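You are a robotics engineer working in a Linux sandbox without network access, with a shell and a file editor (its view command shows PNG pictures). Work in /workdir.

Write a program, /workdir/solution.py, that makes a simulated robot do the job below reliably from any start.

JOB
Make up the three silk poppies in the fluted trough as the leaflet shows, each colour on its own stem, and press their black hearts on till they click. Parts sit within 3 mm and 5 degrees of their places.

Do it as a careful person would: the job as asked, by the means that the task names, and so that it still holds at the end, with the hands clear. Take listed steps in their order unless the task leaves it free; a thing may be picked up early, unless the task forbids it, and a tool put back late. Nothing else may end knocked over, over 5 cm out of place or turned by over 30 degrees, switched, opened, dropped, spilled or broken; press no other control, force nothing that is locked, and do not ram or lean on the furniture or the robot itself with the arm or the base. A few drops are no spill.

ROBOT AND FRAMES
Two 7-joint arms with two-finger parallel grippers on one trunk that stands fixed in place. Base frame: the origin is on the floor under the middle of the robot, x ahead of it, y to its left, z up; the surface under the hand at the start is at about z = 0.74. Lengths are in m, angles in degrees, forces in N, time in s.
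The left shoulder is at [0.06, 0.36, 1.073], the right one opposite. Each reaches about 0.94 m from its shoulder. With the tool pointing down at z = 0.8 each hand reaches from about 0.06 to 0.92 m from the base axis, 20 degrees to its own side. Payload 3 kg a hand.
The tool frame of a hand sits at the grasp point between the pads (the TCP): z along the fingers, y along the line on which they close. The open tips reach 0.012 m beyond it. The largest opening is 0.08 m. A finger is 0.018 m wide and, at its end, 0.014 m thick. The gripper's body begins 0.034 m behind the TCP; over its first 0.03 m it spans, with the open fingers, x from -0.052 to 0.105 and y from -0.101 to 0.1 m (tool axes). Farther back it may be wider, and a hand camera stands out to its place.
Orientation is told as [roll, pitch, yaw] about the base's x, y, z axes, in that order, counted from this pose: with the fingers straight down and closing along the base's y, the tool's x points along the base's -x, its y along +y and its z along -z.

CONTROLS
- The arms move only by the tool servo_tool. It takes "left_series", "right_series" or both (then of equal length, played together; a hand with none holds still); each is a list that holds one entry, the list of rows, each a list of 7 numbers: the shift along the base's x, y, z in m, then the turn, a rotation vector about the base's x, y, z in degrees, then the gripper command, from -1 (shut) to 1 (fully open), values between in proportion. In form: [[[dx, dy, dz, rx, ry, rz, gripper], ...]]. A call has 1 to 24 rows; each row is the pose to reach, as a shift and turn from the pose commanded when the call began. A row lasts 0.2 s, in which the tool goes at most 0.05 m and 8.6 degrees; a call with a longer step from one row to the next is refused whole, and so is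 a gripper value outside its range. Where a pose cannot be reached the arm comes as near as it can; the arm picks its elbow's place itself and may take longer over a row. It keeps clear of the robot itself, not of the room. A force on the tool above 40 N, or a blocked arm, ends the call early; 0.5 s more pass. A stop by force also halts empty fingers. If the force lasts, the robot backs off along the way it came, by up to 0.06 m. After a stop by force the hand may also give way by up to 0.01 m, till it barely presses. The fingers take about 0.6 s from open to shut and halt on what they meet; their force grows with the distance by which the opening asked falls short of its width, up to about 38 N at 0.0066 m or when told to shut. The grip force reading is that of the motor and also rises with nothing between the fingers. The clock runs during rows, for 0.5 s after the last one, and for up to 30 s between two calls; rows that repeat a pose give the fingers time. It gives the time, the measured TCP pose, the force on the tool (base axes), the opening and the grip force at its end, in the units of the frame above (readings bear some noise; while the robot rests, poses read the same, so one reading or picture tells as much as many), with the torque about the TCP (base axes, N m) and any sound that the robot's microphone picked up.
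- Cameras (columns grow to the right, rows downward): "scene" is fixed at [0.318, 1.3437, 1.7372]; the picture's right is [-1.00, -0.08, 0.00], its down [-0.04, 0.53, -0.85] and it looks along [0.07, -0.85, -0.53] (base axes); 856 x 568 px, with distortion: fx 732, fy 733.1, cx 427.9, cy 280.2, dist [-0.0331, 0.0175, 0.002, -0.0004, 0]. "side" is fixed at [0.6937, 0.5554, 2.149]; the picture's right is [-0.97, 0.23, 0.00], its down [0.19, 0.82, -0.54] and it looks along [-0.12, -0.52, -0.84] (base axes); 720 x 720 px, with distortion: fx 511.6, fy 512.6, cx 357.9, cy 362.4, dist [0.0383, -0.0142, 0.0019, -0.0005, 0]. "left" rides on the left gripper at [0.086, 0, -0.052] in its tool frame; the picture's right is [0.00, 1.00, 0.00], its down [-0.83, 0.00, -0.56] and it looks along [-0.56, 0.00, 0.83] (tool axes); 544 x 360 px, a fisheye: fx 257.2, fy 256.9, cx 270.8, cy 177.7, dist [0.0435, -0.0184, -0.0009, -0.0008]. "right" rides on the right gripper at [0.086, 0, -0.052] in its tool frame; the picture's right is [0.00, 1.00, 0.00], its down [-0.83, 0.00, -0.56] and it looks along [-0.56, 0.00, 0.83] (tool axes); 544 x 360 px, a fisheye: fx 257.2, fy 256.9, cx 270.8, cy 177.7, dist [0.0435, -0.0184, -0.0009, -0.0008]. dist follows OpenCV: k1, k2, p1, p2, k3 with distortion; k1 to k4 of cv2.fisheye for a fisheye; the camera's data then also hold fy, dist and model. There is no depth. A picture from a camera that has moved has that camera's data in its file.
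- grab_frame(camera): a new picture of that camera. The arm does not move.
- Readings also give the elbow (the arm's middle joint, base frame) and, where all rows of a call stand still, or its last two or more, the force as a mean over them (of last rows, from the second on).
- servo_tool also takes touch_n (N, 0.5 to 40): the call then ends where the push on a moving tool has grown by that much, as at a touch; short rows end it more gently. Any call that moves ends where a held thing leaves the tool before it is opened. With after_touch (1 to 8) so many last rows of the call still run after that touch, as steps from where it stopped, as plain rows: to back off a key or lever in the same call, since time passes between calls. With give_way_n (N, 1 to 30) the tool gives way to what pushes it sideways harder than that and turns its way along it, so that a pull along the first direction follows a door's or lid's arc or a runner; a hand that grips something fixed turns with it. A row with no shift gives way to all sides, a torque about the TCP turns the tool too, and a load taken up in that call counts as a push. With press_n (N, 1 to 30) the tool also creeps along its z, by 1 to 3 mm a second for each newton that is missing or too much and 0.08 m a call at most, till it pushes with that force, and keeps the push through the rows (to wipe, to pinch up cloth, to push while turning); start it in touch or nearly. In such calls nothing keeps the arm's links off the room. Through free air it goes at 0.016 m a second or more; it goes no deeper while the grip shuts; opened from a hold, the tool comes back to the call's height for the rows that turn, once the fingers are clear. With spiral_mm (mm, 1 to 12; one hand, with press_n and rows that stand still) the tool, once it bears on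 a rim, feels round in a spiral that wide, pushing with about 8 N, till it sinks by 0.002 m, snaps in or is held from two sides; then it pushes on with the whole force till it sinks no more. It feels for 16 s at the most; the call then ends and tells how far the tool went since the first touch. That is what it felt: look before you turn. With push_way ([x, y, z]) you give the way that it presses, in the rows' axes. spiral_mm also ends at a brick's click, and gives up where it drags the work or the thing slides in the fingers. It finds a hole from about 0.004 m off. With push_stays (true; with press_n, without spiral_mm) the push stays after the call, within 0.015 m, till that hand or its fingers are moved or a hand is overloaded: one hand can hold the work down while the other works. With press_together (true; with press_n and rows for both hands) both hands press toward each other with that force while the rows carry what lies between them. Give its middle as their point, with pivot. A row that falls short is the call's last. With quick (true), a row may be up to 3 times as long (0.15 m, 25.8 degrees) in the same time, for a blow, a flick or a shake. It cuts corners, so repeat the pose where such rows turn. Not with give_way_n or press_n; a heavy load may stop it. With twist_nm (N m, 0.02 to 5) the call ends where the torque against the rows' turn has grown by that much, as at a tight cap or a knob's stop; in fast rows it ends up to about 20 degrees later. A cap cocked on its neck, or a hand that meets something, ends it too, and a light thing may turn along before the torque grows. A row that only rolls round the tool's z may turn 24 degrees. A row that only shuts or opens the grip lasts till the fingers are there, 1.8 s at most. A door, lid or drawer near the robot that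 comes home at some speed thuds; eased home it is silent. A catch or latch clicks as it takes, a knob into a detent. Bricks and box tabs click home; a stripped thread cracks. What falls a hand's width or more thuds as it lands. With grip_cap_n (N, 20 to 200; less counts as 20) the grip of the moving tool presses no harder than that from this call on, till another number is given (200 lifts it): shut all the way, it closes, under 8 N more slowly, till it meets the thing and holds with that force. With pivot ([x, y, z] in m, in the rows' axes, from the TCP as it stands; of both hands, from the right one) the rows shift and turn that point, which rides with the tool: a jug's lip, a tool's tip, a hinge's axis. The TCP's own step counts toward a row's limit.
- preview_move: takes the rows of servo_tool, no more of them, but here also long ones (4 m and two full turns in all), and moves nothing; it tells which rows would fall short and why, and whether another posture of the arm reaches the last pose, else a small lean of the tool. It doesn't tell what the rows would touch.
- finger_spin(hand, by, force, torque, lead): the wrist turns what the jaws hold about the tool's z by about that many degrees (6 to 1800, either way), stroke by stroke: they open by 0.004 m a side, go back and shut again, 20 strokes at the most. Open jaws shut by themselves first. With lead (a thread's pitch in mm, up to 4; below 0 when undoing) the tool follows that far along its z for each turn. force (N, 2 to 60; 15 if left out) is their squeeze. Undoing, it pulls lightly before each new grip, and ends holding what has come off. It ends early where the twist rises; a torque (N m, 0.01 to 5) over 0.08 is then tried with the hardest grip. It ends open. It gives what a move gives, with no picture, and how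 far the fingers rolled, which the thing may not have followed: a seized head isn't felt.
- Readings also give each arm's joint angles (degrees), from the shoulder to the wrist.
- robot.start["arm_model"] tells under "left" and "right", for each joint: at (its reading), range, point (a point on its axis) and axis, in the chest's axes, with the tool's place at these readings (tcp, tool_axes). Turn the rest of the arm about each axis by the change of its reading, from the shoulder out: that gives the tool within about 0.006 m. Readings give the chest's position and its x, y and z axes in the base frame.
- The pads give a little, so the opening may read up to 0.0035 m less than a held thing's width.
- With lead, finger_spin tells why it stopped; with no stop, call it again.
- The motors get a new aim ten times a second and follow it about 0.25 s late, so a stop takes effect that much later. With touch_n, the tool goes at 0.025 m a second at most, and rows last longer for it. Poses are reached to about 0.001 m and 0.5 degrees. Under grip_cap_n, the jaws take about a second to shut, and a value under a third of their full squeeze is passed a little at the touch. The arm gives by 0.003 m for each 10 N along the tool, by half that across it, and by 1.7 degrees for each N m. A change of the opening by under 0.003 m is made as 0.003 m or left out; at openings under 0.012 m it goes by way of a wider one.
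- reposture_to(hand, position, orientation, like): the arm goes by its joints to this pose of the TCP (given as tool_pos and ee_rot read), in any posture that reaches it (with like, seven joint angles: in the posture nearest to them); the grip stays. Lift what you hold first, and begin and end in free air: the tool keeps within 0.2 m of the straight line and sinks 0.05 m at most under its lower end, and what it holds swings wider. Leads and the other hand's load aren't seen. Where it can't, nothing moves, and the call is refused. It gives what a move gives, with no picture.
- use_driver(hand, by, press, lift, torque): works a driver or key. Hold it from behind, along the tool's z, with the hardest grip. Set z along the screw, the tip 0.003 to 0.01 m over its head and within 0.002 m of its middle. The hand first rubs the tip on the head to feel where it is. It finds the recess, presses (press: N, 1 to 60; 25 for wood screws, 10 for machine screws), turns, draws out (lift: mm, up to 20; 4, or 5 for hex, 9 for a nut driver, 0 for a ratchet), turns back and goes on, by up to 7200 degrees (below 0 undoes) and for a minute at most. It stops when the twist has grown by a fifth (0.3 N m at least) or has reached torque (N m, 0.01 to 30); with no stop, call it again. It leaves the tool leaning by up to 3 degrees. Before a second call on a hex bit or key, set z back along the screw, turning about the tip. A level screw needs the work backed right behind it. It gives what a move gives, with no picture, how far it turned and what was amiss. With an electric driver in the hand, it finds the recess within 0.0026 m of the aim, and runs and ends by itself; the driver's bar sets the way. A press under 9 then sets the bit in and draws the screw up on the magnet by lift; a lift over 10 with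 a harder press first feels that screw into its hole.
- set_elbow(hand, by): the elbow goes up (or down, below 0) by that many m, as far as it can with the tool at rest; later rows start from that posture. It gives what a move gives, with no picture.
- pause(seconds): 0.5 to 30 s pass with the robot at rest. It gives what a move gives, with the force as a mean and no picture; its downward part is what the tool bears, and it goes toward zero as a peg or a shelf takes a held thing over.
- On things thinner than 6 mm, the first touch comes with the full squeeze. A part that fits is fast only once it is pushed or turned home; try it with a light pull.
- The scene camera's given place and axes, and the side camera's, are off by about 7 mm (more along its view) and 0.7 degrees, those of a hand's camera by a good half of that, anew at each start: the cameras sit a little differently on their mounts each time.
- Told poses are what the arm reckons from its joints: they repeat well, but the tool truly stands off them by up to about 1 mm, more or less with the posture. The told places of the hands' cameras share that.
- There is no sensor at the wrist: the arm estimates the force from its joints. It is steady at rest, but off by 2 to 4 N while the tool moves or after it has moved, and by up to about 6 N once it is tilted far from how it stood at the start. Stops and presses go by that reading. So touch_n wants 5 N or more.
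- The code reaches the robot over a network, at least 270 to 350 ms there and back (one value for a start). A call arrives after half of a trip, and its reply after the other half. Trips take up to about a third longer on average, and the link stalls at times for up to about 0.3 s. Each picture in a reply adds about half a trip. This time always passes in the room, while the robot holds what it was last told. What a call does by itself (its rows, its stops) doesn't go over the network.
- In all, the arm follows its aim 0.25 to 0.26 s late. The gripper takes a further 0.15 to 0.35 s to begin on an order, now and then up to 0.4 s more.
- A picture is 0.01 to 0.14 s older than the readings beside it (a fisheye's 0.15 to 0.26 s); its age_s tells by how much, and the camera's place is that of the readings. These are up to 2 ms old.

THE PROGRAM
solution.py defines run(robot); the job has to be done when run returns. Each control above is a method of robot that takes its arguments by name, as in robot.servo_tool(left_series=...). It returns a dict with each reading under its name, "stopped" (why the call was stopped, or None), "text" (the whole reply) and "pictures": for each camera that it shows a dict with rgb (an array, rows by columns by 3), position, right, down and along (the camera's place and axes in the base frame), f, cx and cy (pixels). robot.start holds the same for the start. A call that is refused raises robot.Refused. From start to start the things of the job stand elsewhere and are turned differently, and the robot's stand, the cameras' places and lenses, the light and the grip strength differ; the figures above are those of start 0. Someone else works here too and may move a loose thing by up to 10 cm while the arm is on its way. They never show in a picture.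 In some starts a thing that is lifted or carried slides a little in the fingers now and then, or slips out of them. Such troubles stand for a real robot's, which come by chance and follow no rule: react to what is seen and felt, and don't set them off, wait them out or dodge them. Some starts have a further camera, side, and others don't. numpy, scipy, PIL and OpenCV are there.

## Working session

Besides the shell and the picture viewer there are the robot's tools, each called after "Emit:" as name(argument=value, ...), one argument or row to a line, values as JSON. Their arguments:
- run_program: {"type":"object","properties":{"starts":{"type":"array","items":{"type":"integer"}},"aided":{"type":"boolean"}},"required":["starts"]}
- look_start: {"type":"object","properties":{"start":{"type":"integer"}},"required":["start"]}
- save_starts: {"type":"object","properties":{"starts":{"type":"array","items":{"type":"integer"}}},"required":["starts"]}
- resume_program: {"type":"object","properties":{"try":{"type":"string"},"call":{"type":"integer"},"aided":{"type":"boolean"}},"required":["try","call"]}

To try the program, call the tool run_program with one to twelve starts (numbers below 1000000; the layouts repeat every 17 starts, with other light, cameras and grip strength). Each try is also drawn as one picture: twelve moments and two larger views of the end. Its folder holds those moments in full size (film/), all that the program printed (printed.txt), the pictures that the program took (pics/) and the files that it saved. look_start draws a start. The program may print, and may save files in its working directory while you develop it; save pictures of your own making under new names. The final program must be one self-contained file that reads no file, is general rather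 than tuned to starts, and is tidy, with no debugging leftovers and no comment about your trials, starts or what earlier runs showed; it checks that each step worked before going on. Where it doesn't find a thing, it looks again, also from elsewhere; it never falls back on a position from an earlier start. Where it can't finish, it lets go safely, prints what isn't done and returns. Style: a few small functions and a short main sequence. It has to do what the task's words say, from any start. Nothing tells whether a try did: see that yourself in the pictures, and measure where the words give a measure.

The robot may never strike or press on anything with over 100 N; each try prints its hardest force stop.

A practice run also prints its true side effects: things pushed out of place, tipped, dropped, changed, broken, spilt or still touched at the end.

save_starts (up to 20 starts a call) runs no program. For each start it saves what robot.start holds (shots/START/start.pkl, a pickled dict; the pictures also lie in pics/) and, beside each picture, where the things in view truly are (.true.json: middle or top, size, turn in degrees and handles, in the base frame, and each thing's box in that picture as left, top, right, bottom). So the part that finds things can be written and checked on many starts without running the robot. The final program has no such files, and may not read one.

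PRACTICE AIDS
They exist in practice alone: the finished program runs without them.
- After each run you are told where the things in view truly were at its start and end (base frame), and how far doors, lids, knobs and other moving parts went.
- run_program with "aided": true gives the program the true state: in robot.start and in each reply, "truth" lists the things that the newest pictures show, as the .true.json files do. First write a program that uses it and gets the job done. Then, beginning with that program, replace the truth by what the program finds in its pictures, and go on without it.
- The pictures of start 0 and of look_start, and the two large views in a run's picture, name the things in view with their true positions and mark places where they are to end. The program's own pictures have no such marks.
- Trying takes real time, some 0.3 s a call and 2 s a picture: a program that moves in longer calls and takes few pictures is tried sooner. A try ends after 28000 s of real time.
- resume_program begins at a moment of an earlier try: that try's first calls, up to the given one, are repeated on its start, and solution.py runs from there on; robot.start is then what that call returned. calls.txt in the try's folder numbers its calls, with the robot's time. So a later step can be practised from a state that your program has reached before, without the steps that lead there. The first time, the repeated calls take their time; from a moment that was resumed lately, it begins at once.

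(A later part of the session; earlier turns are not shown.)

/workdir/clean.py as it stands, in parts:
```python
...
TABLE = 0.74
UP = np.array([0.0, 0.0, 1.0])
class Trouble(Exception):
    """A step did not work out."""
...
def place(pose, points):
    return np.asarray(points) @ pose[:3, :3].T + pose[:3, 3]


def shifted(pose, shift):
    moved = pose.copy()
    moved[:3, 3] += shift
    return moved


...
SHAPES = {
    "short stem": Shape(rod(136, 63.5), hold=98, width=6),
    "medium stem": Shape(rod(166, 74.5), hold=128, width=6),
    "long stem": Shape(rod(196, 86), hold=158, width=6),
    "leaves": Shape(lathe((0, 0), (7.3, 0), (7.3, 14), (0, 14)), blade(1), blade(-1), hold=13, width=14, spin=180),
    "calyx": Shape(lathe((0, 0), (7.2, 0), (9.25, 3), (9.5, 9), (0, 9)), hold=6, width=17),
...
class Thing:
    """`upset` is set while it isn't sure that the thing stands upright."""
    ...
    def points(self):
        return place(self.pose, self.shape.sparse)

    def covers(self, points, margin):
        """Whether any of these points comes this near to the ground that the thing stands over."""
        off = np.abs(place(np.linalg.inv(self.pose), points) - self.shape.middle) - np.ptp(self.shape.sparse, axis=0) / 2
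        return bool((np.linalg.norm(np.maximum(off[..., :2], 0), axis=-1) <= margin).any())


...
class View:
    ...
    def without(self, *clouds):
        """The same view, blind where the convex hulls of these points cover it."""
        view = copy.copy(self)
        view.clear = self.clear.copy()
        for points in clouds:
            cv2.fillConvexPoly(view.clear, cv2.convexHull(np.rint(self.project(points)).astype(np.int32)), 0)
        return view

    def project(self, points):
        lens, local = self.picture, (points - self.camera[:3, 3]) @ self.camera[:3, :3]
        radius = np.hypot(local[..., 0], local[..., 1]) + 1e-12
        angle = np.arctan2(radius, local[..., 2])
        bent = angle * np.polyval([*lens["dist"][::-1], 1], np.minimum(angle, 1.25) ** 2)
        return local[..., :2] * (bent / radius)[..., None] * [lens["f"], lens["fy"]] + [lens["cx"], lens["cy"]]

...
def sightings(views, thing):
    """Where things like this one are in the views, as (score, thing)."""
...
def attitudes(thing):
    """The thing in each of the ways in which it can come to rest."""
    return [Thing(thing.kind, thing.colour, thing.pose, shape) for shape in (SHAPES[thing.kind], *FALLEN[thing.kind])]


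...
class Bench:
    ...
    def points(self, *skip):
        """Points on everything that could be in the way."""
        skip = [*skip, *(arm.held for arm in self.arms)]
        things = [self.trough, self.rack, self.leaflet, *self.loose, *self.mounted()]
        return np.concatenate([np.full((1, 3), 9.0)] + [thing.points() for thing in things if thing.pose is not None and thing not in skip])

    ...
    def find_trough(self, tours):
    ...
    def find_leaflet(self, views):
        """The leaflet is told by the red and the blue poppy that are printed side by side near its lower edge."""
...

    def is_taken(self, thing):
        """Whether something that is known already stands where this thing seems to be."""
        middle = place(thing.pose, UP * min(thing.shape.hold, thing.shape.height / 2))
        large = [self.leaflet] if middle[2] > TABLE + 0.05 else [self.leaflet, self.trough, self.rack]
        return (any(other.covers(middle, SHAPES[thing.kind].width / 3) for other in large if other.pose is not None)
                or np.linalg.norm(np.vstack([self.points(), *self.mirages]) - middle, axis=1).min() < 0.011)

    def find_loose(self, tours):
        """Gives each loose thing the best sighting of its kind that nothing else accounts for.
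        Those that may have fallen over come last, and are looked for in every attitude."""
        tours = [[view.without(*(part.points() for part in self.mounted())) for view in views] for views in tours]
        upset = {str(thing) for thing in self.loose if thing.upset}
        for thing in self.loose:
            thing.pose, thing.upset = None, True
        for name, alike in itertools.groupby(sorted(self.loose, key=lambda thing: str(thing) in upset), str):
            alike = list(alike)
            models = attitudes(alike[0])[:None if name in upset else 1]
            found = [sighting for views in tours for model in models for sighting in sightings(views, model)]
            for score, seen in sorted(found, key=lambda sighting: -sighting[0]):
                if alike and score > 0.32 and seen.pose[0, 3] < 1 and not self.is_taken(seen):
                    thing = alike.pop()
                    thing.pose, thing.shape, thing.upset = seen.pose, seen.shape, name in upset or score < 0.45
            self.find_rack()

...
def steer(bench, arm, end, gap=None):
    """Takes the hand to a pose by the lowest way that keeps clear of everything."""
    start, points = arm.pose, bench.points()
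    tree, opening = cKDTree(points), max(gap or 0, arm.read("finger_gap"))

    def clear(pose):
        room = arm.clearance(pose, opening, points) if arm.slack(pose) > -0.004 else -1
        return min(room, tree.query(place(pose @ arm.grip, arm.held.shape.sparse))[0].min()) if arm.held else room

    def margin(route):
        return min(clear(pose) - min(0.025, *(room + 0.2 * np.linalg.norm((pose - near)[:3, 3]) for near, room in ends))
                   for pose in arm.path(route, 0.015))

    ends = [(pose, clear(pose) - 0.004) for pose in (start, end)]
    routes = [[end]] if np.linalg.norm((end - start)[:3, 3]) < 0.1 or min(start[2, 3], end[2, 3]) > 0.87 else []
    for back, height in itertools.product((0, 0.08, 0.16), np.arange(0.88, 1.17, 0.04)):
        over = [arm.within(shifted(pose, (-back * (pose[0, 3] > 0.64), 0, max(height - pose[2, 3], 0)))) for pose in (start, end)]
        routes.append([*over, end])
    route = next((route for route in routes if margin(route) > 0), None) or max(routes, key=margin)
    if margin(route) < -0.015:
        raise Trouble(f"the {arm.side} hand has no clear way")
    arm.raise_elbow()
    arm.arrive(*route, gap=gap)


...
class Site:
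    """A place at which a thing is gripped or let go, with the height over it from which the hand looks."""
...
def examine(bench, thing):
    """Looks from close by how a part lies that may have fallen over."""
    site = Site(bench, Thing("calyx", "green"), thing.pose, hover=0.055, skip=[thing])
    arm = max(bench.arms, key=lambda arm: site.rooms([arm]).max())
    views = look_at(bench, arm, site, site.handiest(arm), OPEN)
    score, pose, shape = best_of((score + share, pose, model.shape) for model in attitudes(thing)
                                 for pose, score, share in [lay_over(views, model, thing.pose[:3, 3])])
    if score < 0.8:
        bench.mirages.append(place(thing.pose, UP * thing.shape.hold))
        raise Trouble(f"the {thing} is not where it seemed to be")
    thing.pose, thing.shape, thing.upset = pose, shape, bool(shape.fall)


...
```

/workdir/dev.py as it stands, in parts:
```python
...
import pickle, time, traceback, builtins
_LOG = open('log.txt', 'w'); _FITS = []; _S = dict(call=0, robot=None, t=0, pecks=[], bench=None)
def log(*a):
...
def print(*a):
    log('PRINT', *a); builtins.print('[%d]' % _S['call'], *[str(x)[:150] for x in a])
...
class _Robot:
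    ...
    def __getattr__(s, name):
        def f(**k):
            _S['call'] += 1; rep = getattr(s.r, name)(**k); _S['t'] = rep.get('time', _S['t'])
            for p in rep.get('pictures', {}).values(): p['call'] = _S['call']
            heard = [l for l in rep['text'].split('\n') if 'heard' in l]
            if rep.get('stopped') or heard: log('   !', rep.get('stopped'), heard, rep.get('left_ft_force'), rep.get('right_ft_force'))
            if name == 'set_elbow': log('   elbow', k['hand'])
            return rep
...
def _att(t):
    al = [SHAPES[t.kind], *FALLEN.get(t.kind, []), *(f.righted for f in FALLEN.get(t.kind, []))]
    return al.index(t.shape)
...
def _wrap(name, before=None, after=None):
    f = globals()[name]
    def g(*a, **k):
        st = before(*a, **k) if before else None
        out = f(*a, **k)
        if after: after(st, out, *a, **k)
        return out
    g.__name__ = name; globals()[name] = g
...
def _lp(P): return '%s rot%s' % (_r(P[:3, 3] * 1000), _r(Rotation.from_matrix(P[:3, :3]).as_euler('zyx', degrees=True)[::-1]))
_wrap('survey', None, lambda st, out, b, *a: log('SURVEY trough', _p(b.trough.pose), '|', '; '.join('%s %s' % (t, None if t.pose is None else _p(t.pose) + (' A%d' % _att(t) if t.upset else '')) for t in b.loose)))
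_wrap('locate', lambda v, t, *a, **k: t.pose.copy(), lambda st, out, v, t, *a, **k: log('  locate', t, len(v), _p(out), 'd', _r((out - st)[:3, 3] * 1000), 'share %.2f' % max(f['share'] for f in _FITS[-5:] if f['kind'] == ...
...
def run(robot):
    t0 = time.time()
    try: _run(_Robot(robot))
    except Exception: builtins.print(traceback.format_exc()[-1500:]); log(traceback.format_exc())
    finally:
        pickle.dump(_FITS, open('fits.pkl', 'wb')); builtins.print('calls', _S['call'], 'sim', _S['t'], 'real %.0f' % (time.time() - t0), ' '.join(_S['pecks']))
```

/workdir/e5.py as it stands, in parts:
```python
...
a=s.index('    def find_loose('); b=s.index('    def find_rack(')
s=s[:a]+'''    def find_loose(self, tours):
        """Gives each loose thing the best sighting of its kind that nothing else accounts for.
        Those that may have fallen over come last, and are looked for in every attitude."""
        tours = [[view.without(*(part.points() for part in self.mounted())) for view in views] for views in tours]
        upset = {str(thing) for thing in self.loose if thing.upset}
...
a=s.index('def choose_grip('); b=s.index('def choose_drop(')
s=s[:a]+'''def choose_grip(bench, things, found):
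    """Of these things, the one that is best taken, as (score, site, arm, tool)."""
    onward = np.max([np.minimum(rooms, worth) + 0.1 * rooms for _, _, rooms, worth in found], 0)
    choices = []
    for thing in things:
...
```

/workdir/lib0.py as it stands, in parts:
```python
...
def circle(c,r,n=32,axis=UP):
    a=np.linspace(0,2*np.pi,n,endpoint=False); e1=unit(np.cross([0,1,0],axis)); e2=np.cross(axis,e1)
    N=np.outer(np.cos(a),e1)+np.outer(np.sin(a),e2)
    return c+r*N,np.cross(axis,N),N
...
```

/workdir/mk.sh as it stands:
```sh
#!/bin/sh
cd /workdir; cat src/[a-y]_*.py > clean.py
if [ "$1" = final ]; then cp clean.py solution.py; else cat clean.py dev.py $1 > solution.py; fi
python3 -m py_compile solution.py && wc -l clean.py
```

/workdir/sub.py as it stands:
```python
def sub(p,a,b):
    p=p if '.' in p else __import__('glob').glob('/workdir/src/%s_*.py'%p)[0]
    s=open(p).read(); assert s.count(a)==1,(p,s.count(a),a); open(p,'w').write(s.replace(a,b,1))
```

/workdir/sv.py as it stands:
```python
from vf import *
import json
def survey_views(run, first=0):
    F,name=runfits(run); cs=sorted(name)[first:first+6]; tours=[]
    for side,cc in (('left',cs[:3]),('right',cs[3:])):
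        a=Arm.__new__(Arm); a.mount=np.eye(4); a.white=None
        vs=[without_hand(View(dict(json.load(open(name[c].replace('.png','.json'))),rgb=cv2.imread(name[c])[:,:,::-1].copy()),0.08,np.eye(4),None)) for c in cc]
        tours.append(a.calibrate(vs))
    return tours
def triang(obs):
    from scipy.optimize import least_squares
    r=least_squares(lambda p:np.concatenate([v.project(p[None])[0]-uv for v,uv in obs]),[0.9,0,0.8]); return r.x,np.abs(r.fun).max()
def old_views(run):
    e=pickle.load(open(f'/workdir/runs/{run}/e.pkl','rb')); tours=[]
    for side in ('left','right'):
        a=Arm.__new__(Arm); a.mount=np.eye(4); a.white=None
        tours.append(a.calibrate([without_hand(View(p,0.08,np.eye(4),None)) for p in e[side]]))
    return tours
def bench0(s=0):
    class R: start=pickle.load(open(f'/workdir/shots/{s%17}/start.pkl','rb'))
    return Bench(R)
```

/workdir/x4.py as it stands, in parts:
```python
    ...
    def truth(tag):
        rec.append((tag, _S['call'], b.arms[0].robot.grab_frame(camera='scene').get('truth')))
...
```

View /workdir/start0/pics/000_scene.png

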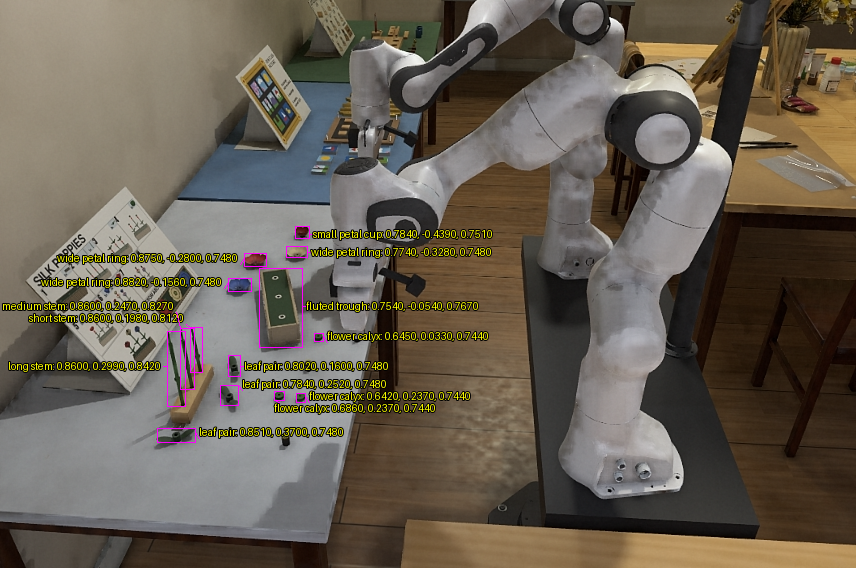

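```bash
cd /workdir && grep -h "stopped in\|force" runs/037_*/log.txt runs/038_*/log.txt | grep '!' | grep -v "left the tool" | grep -v "touch" | cut -c1-260 | head -20; grep -c . runs/038_start*/log.txt; grep -l "above 40\|over 40\|force on the tool" runs/03[78]_*/log.txt
```

```text
[102 241s]    ! stopped in row 2 (left hand): the force on the tool passed its limit at 58 N (the readings are from after the stop); the commanded pose is now the measured one [] [-2.3, -1.7, 0.2] [-1.9, 1.3, 0.2]
[122 304s]    ! stopped in row 10 (left hand): the force on the tool passed its limit at 73 N (the readings are from after the stop); the commanded pose is now the measured one [] [-7.0, -0.4, 3.4] [-0.9, -0.1, 0.4]
[399 756s]    ! stopped in row 16 (left hand): the force on the tool passed its limit at 56 N (the readings are from after the stop); the commanded pose is now the measured one [] [-7.6, -0.9, 2.5] [-0.2, 0.1, 0.1]
[432 837s]    ! stopped in row 4 (left hand): the force on the tool passed its limit at 63 N (the readings are from after the stop); the commanded pose is now the measured one [] [-6.7, 1.0, 1.9] [-1.0, 0.8, 0.0]
[452 892s]    ! stopped in row 19 (left hand): the force on the tool passed its limit at 60 N (the readings are from after the stop); the commanded pose is now the measured one [] [-4.7, 0.9, 2.9] [-0.6, -0.8, 0.2]
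[78 126s]    ! stopped in row 5 (left hand): the force on the tool changed by as much as was asked; the commanded pose now lies on the row's line, as far along as the tool got [] [-1.4, 0.4, 0.4] [0.1, -1.6, -0.1]
[105 159s]    ! stopped in row 5 (left hand): the force on the tool changed by as much as was asked; the commanded pose now lies on the row's line, as far along as the tool got [] [-2.1, 0.6, 1.2] [0.0, -0.1, -1.0]
[119 177s]    ! stopped in row 6 (left hand): the force on the tool changed by as much as was asked; the commanded pose now lies on the row's line, as far along as the tool got [] [-1.4, -0.3, 0.5] [0.0, -0.2, -0.7]
[301 524s]    ! stopped in row 11 (right hand): the force on the tool passed its limit at 50 N (the readings are from after the stop); the commanded pose is now the measured one [] [-0.4, -0.6, -1.0] [-5.9, -1.3, 3.7]
[409 756s]    ! stopped in row 14 (left hand): the force on the tool passed its limit at 60 N (the readings are from after the stop); the commanded pose is now the measured one [] [-3.8, 1.6, -0.6] [-0.3, 0.4, -2.1]
[65 107s]    ! stopped in row 6 (left hand): the force on the tool changed by as much as was asked; the commanded pose now lies on the row's line, as far along as the tool got [] [-0.4, 0.5, 2.1] [-0.7, -1.6, 0.0]
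runs/038_start11/log.txt:164
runs/038_start2/log.txt:287
runs/038_start4/log.txt:161
runs/038_start7/log.txt:133
runs/038_start8/log.txt:301
runs/037_start4/log.txt
runs/038_start4/log.txt
runs/038_start7/log.txt
runs/038_start8/log.txt
```

```bash
cd /workdir && python3 - <<'E'
from sv import *
t=survey_views('038_start8')
b=bench0(8); b.find_trough(t); b.find_leaflet(t[0]+t[1])
ims=[]
for v in (t[0][0],t[1][0]):
    im=(255*(v.rgb/255)**0.6).astype(np.uint8).copy()
    im=cv2.resize(im,None,fx=2,fy=2,interpolation=cv2.INTER_CUBIC)
    P=b.leaflet.points(); P=P[P[:,2]<TABLE+0.012]
    for p in v.project(P): cv2.circle(im,tuple(np.rint(2*p+0.5).astype(int)),1,(255,0,255),-1)
    ims.append(im[::-1,::-1][0:420])
cv2.imwrite('v/o.png',np.vstack(ims)[:,:,::-1]); print(b.leaflet.pose)
E
```

```text
[[ 0.99999127 -0.00417875  0.          0.98404857]
 [ 0.00417875  0.99999127  0.         -0.0408917 ]
 [ 0.          0.          1.          0.74      ]
 [ 0.          0.          0.          1.        ]]
```

View /workdir/v/o.png

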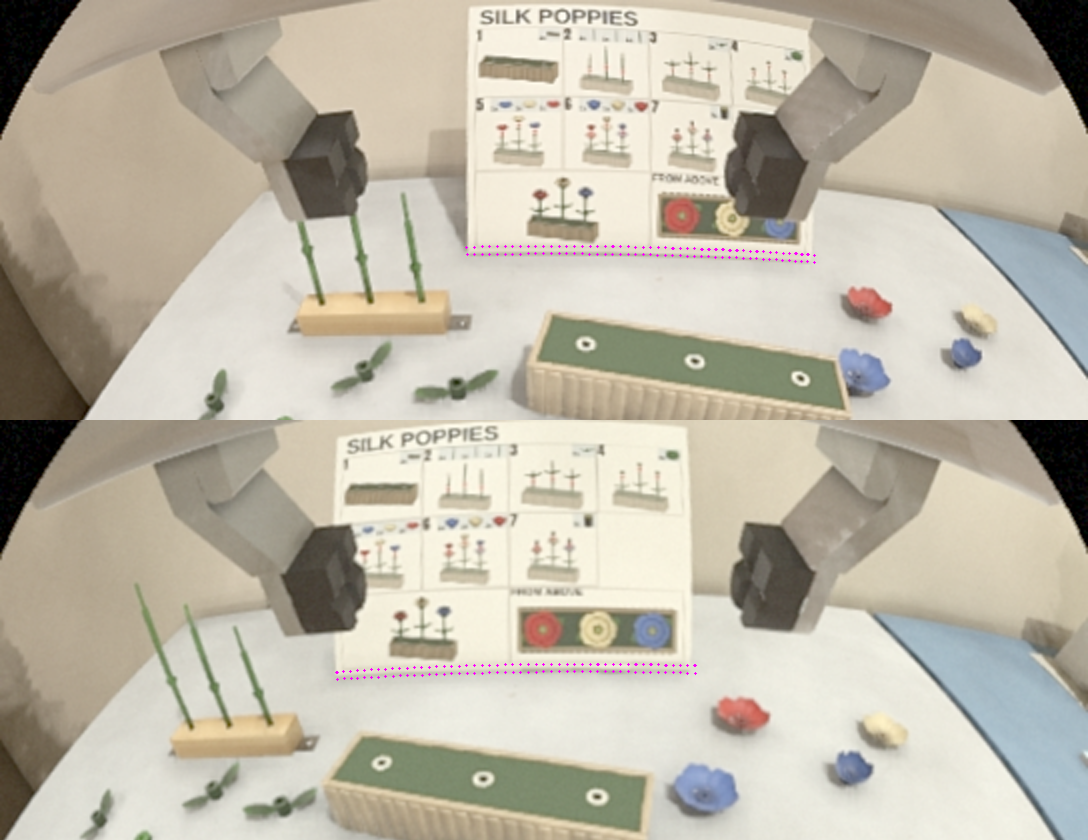

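```bash
cd /workdir && cp -r src bak/src_ctx9a && python3 - <<'E'
from sub import sub
sub('f','''    ends = [(pose, clear(pose) - 0.004) for pose in (start, end)]
''','''    if clear(end) <= 0:
        raise Trouble(f"the {arm.side} hand has no room where it should go")
    ends = [(pose, clear(pose) - 0.004) for pose in (start, end)]
''')
sub('f','''    def is_taken(self, thing):
        """Whether something that is known already stands where this thing seems to be."""
        middle = place(thing.pose, UP * min(thing.shape.hold, thing.shape.height / 2))
        large = [self.leaflet] if middle[2] > TABLE + 0.05 else [self.leaflet, self.trough, self.rack]
        return (any(other.covers(middle, SHAPES[thing.kind].width / 3) for other in large if other.pose is not None)
                or np.linalg.norm(np.vstack([self.points(), *self.mirages]) - middle, axis=1).min() < 0.011)
''','''    def can_be(self, thing):
        """Whether a thing can be where it seems to be: within reach, and clear of all that is known already."""
        middle = place(thing.pose, UP * min(thing.shape.hold, thing.shape.height / 2))
        large = [other for other in (self.leaflet, self.trough, self.rack) if other.pose is not None]
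        under = [other for other in large if other.covers(middle, SHAPES[thing.kind].width / 3)]
        stands = "stem" in thing.kind and not thing.shape.turn
        return (min(np.linalg.norm((middle - arm.shoulder)[:2]) for arm in self.arms) < 0.91
                and np.linalg.norm(self.points() - middle, axis=1).min() > 0.011
                and (self.leaflet not in under and (bool(under) or self.rack.pose is None) if stands else not under))

    def doubts(self, thing):
        """How often a part has been looked for here in vain."""
        return sum(np.linalg.norm((thing.pose[:3, 3] - mirage)[:2]) < 0.015 for mirage in self.mirages)

    def masks(self, thing):
        """The known things that this one could be mistaken for, as clouds of points."""
        alike = [other for other in (self.rack, self.trough, *self.loose) if other.colour == thing.colour and other.pose is not None]
        return [self.leaflet.points(), place(self.trough.pose, SHAPES["foam"].sparse), *(other.points() for other in alike)]
''')
sub('f','''            models = attitudes(alike[0])[:None if name in upset else 1]
            found = [sighting for views in tours for model in models for sighting in sightings(views, model)]
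            for score, seen in sorted(found, key=lambda sighting: -sighting[0]):
                if alike and score > 0.32 and seen.pose[0, 3] < 1 and not self.is_taken(seen):
''','''            models, masks = (attitudes(alike[0]), self.masks(alike[0])) if name in upset else (attitudes(alike[0])[:1], [])
            found = [sighting for views in tours for model in models
                     for sighting in sightings([view.without(*masks) for view in views], model)]
            for score, seen in sorted(found, key=lambda sighting: 0.15 * self.doubts(sighting[1]) - sighting[0]):
                if alike and score > 0.32 and self.can_be(seen):
''')
sub('h','''    site = Site(bench, Thing("calyx", "green"), thing.pose, hover=0.055, skip=[thing])
''','''    bench.mirages.append(thing.pose[:3, 3])
    site = Site(bench, Thing("calyx", "green"), shifted(thing.pose, UP * 0.03), hover=0.025, skip=[thing])
''')
sub('h','''        bench.mirages.append(place(thing.pose, UP * thing.shape.hold))
        raise Trouble(f"the {thing} is not where it seemed to be")
''','''        raise Trouble(f"the {thing} is not where it seemed to be")
    bench.mirages.pop()
''')
sub('dev.py','''            for p in rep.get('pictures', {}).values(): p['call'] = _S['call']
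''','''            for p in rep.get('pictures', {}).values(): p['call'] = _S['call']
            if name == 'grab_frame' and rep.get('truth'): _TRUTH[_S['call']] = rep['truth']
''')
sub('dev.py','''_FITS = [];''','''_FITS = []; _TRUTH = {}; _STATES = {};''')
sub('dev.py','''_wrap('survey', None, lambda''','''def _state(b):
    th = lambda t: (t.kind, t.colour, None if t.pose is None else t.pose.copy(), _att(t), t.upset)
    return dict(large=[th(t) for t in (b.trough, b.rack, b.leaflet)], loose=[th(t) for t in b.loose], flowers=[[th(t) for t in f.parts] for f in b.flowers],
                mirages=list(b.mirages), arms=[(a.mount, a.white, a.held and b.loose.index(a.held)) for a in b.arms])
_wrap('survey', lambda b, *a: _STATES.update({_S['call']: _state(b)}), lambda''')
sub('dev.py','''pickle.dump(_FITS, open('fits.pkl', 'wb'));''','''pickle.dump(_FITS, open('fits.pkl', 'wb')); pickle.dump((_TRUTH, _STATES), open('truth.pkl', 'wb'));''')
E
./mk.sh && cat t21.py
```

```text
1479 clean.py
from sv import *
for run in sys.argv[1:]:
    t0=time.time() if 0 else 0
    tours=survey_views(run); b=bench0(int(run.split('start')[1]))
    b.find_trough(tours); b.find_leaflet(tours[0]+tours[1]); b.find_loose(tours)
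    hs=sorted([(round(s,2),*np.round(t.pose[:2,3],3).tolist()) for v in tours for s,t in sightings(v,Thing('heart','black'))],reverse=True)
    chosen=[np.round(t.pose[:2,3],3).tolist() if t.pose is not None else None for t in b.loose if t.kind=='heart']
    others=[h for h in hs if all(c is None or np.hypot(h[1]-c[0],h[2]-c[1])>0.012 for c in chosen)]
    best=[max([h[0] for h in hs if c and np.hypot(h[1]-c[0],h[2]-c[1])<0.012],default=0) for c in chosen]
    print(run,'missing',[str(t) for t in b.loose if t.pose is None],chosen,best,'next',others[:2],flush=True)
```

```bash
cd /workdir && export OMP_NUM_THREADS=1 && (python3 t21.py 034_start17 034_start22 034_start30 > o1.txt & python3 t21.py 034_start31 034_start33 028_start208 > o2.txt; wait; cat o1.txt o2.txt | cut -c1-200)
```

```text
034_start17 missing [] [[0.643, 0.362], [0.648, 0.141], [0.559, 0.031]] [np.float64(0.73), np.float64(0.88), np.float64(0.89)] next [(np.float64(0.39), 0.648, 0.031), (np.float64(0.38), 1.059, -0.075)
034_start22 missing [] [[0.684, 0.381], [0.61, 0.254], [0.609, 0.077]] [np.float64(0.83), np.float64(0.86), np.float64(0.88)] next [(np.float64(0.41), 0.655, 0.186), (np.float64(0.4), 0.879, 0.303)]
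034_start30 missing [] [[0.676, 0.357], [0.684, 0.122], [0.572, 0.163]] [np.float64(0.56), np.float64(0.72), np.float64(0.76)] next [(np.float64(0.34), 0.841, 0.37), (np.float64(0.32), 0.877, 0.2)]
034_start31 missing [] [[0.599, 0.231], [0.621, 0.178], [0.563, 0.134]] [np.float64(0.76), np.float64(0.81), np.float64(0.88)] next [(np.float64(0.41), 0.875, 0.197), (np.float64(0.37), 0.883, 0.273)]
034_start33 missing [] [[0.601, 0.346], [0.589, 0.149], [0.63, 0.163]] [np.float64(0.69), np.float64(0.72), np.float64(0.74)] next [(np.float64(0.4), 1.067, -0.044), (np.float64(0.35), 1.065, -0.07)]
028_start208 missing [] [[0.561, 0.245], [0.579, 0.33], [0.569, 0.174]] [np.float64(0.59), np.float64(0.62), np.float64(0.65)] next [(np.float64(0.36), 0.682, -0.4), (np.float64(0.31), 0.681, -0.401)]
```

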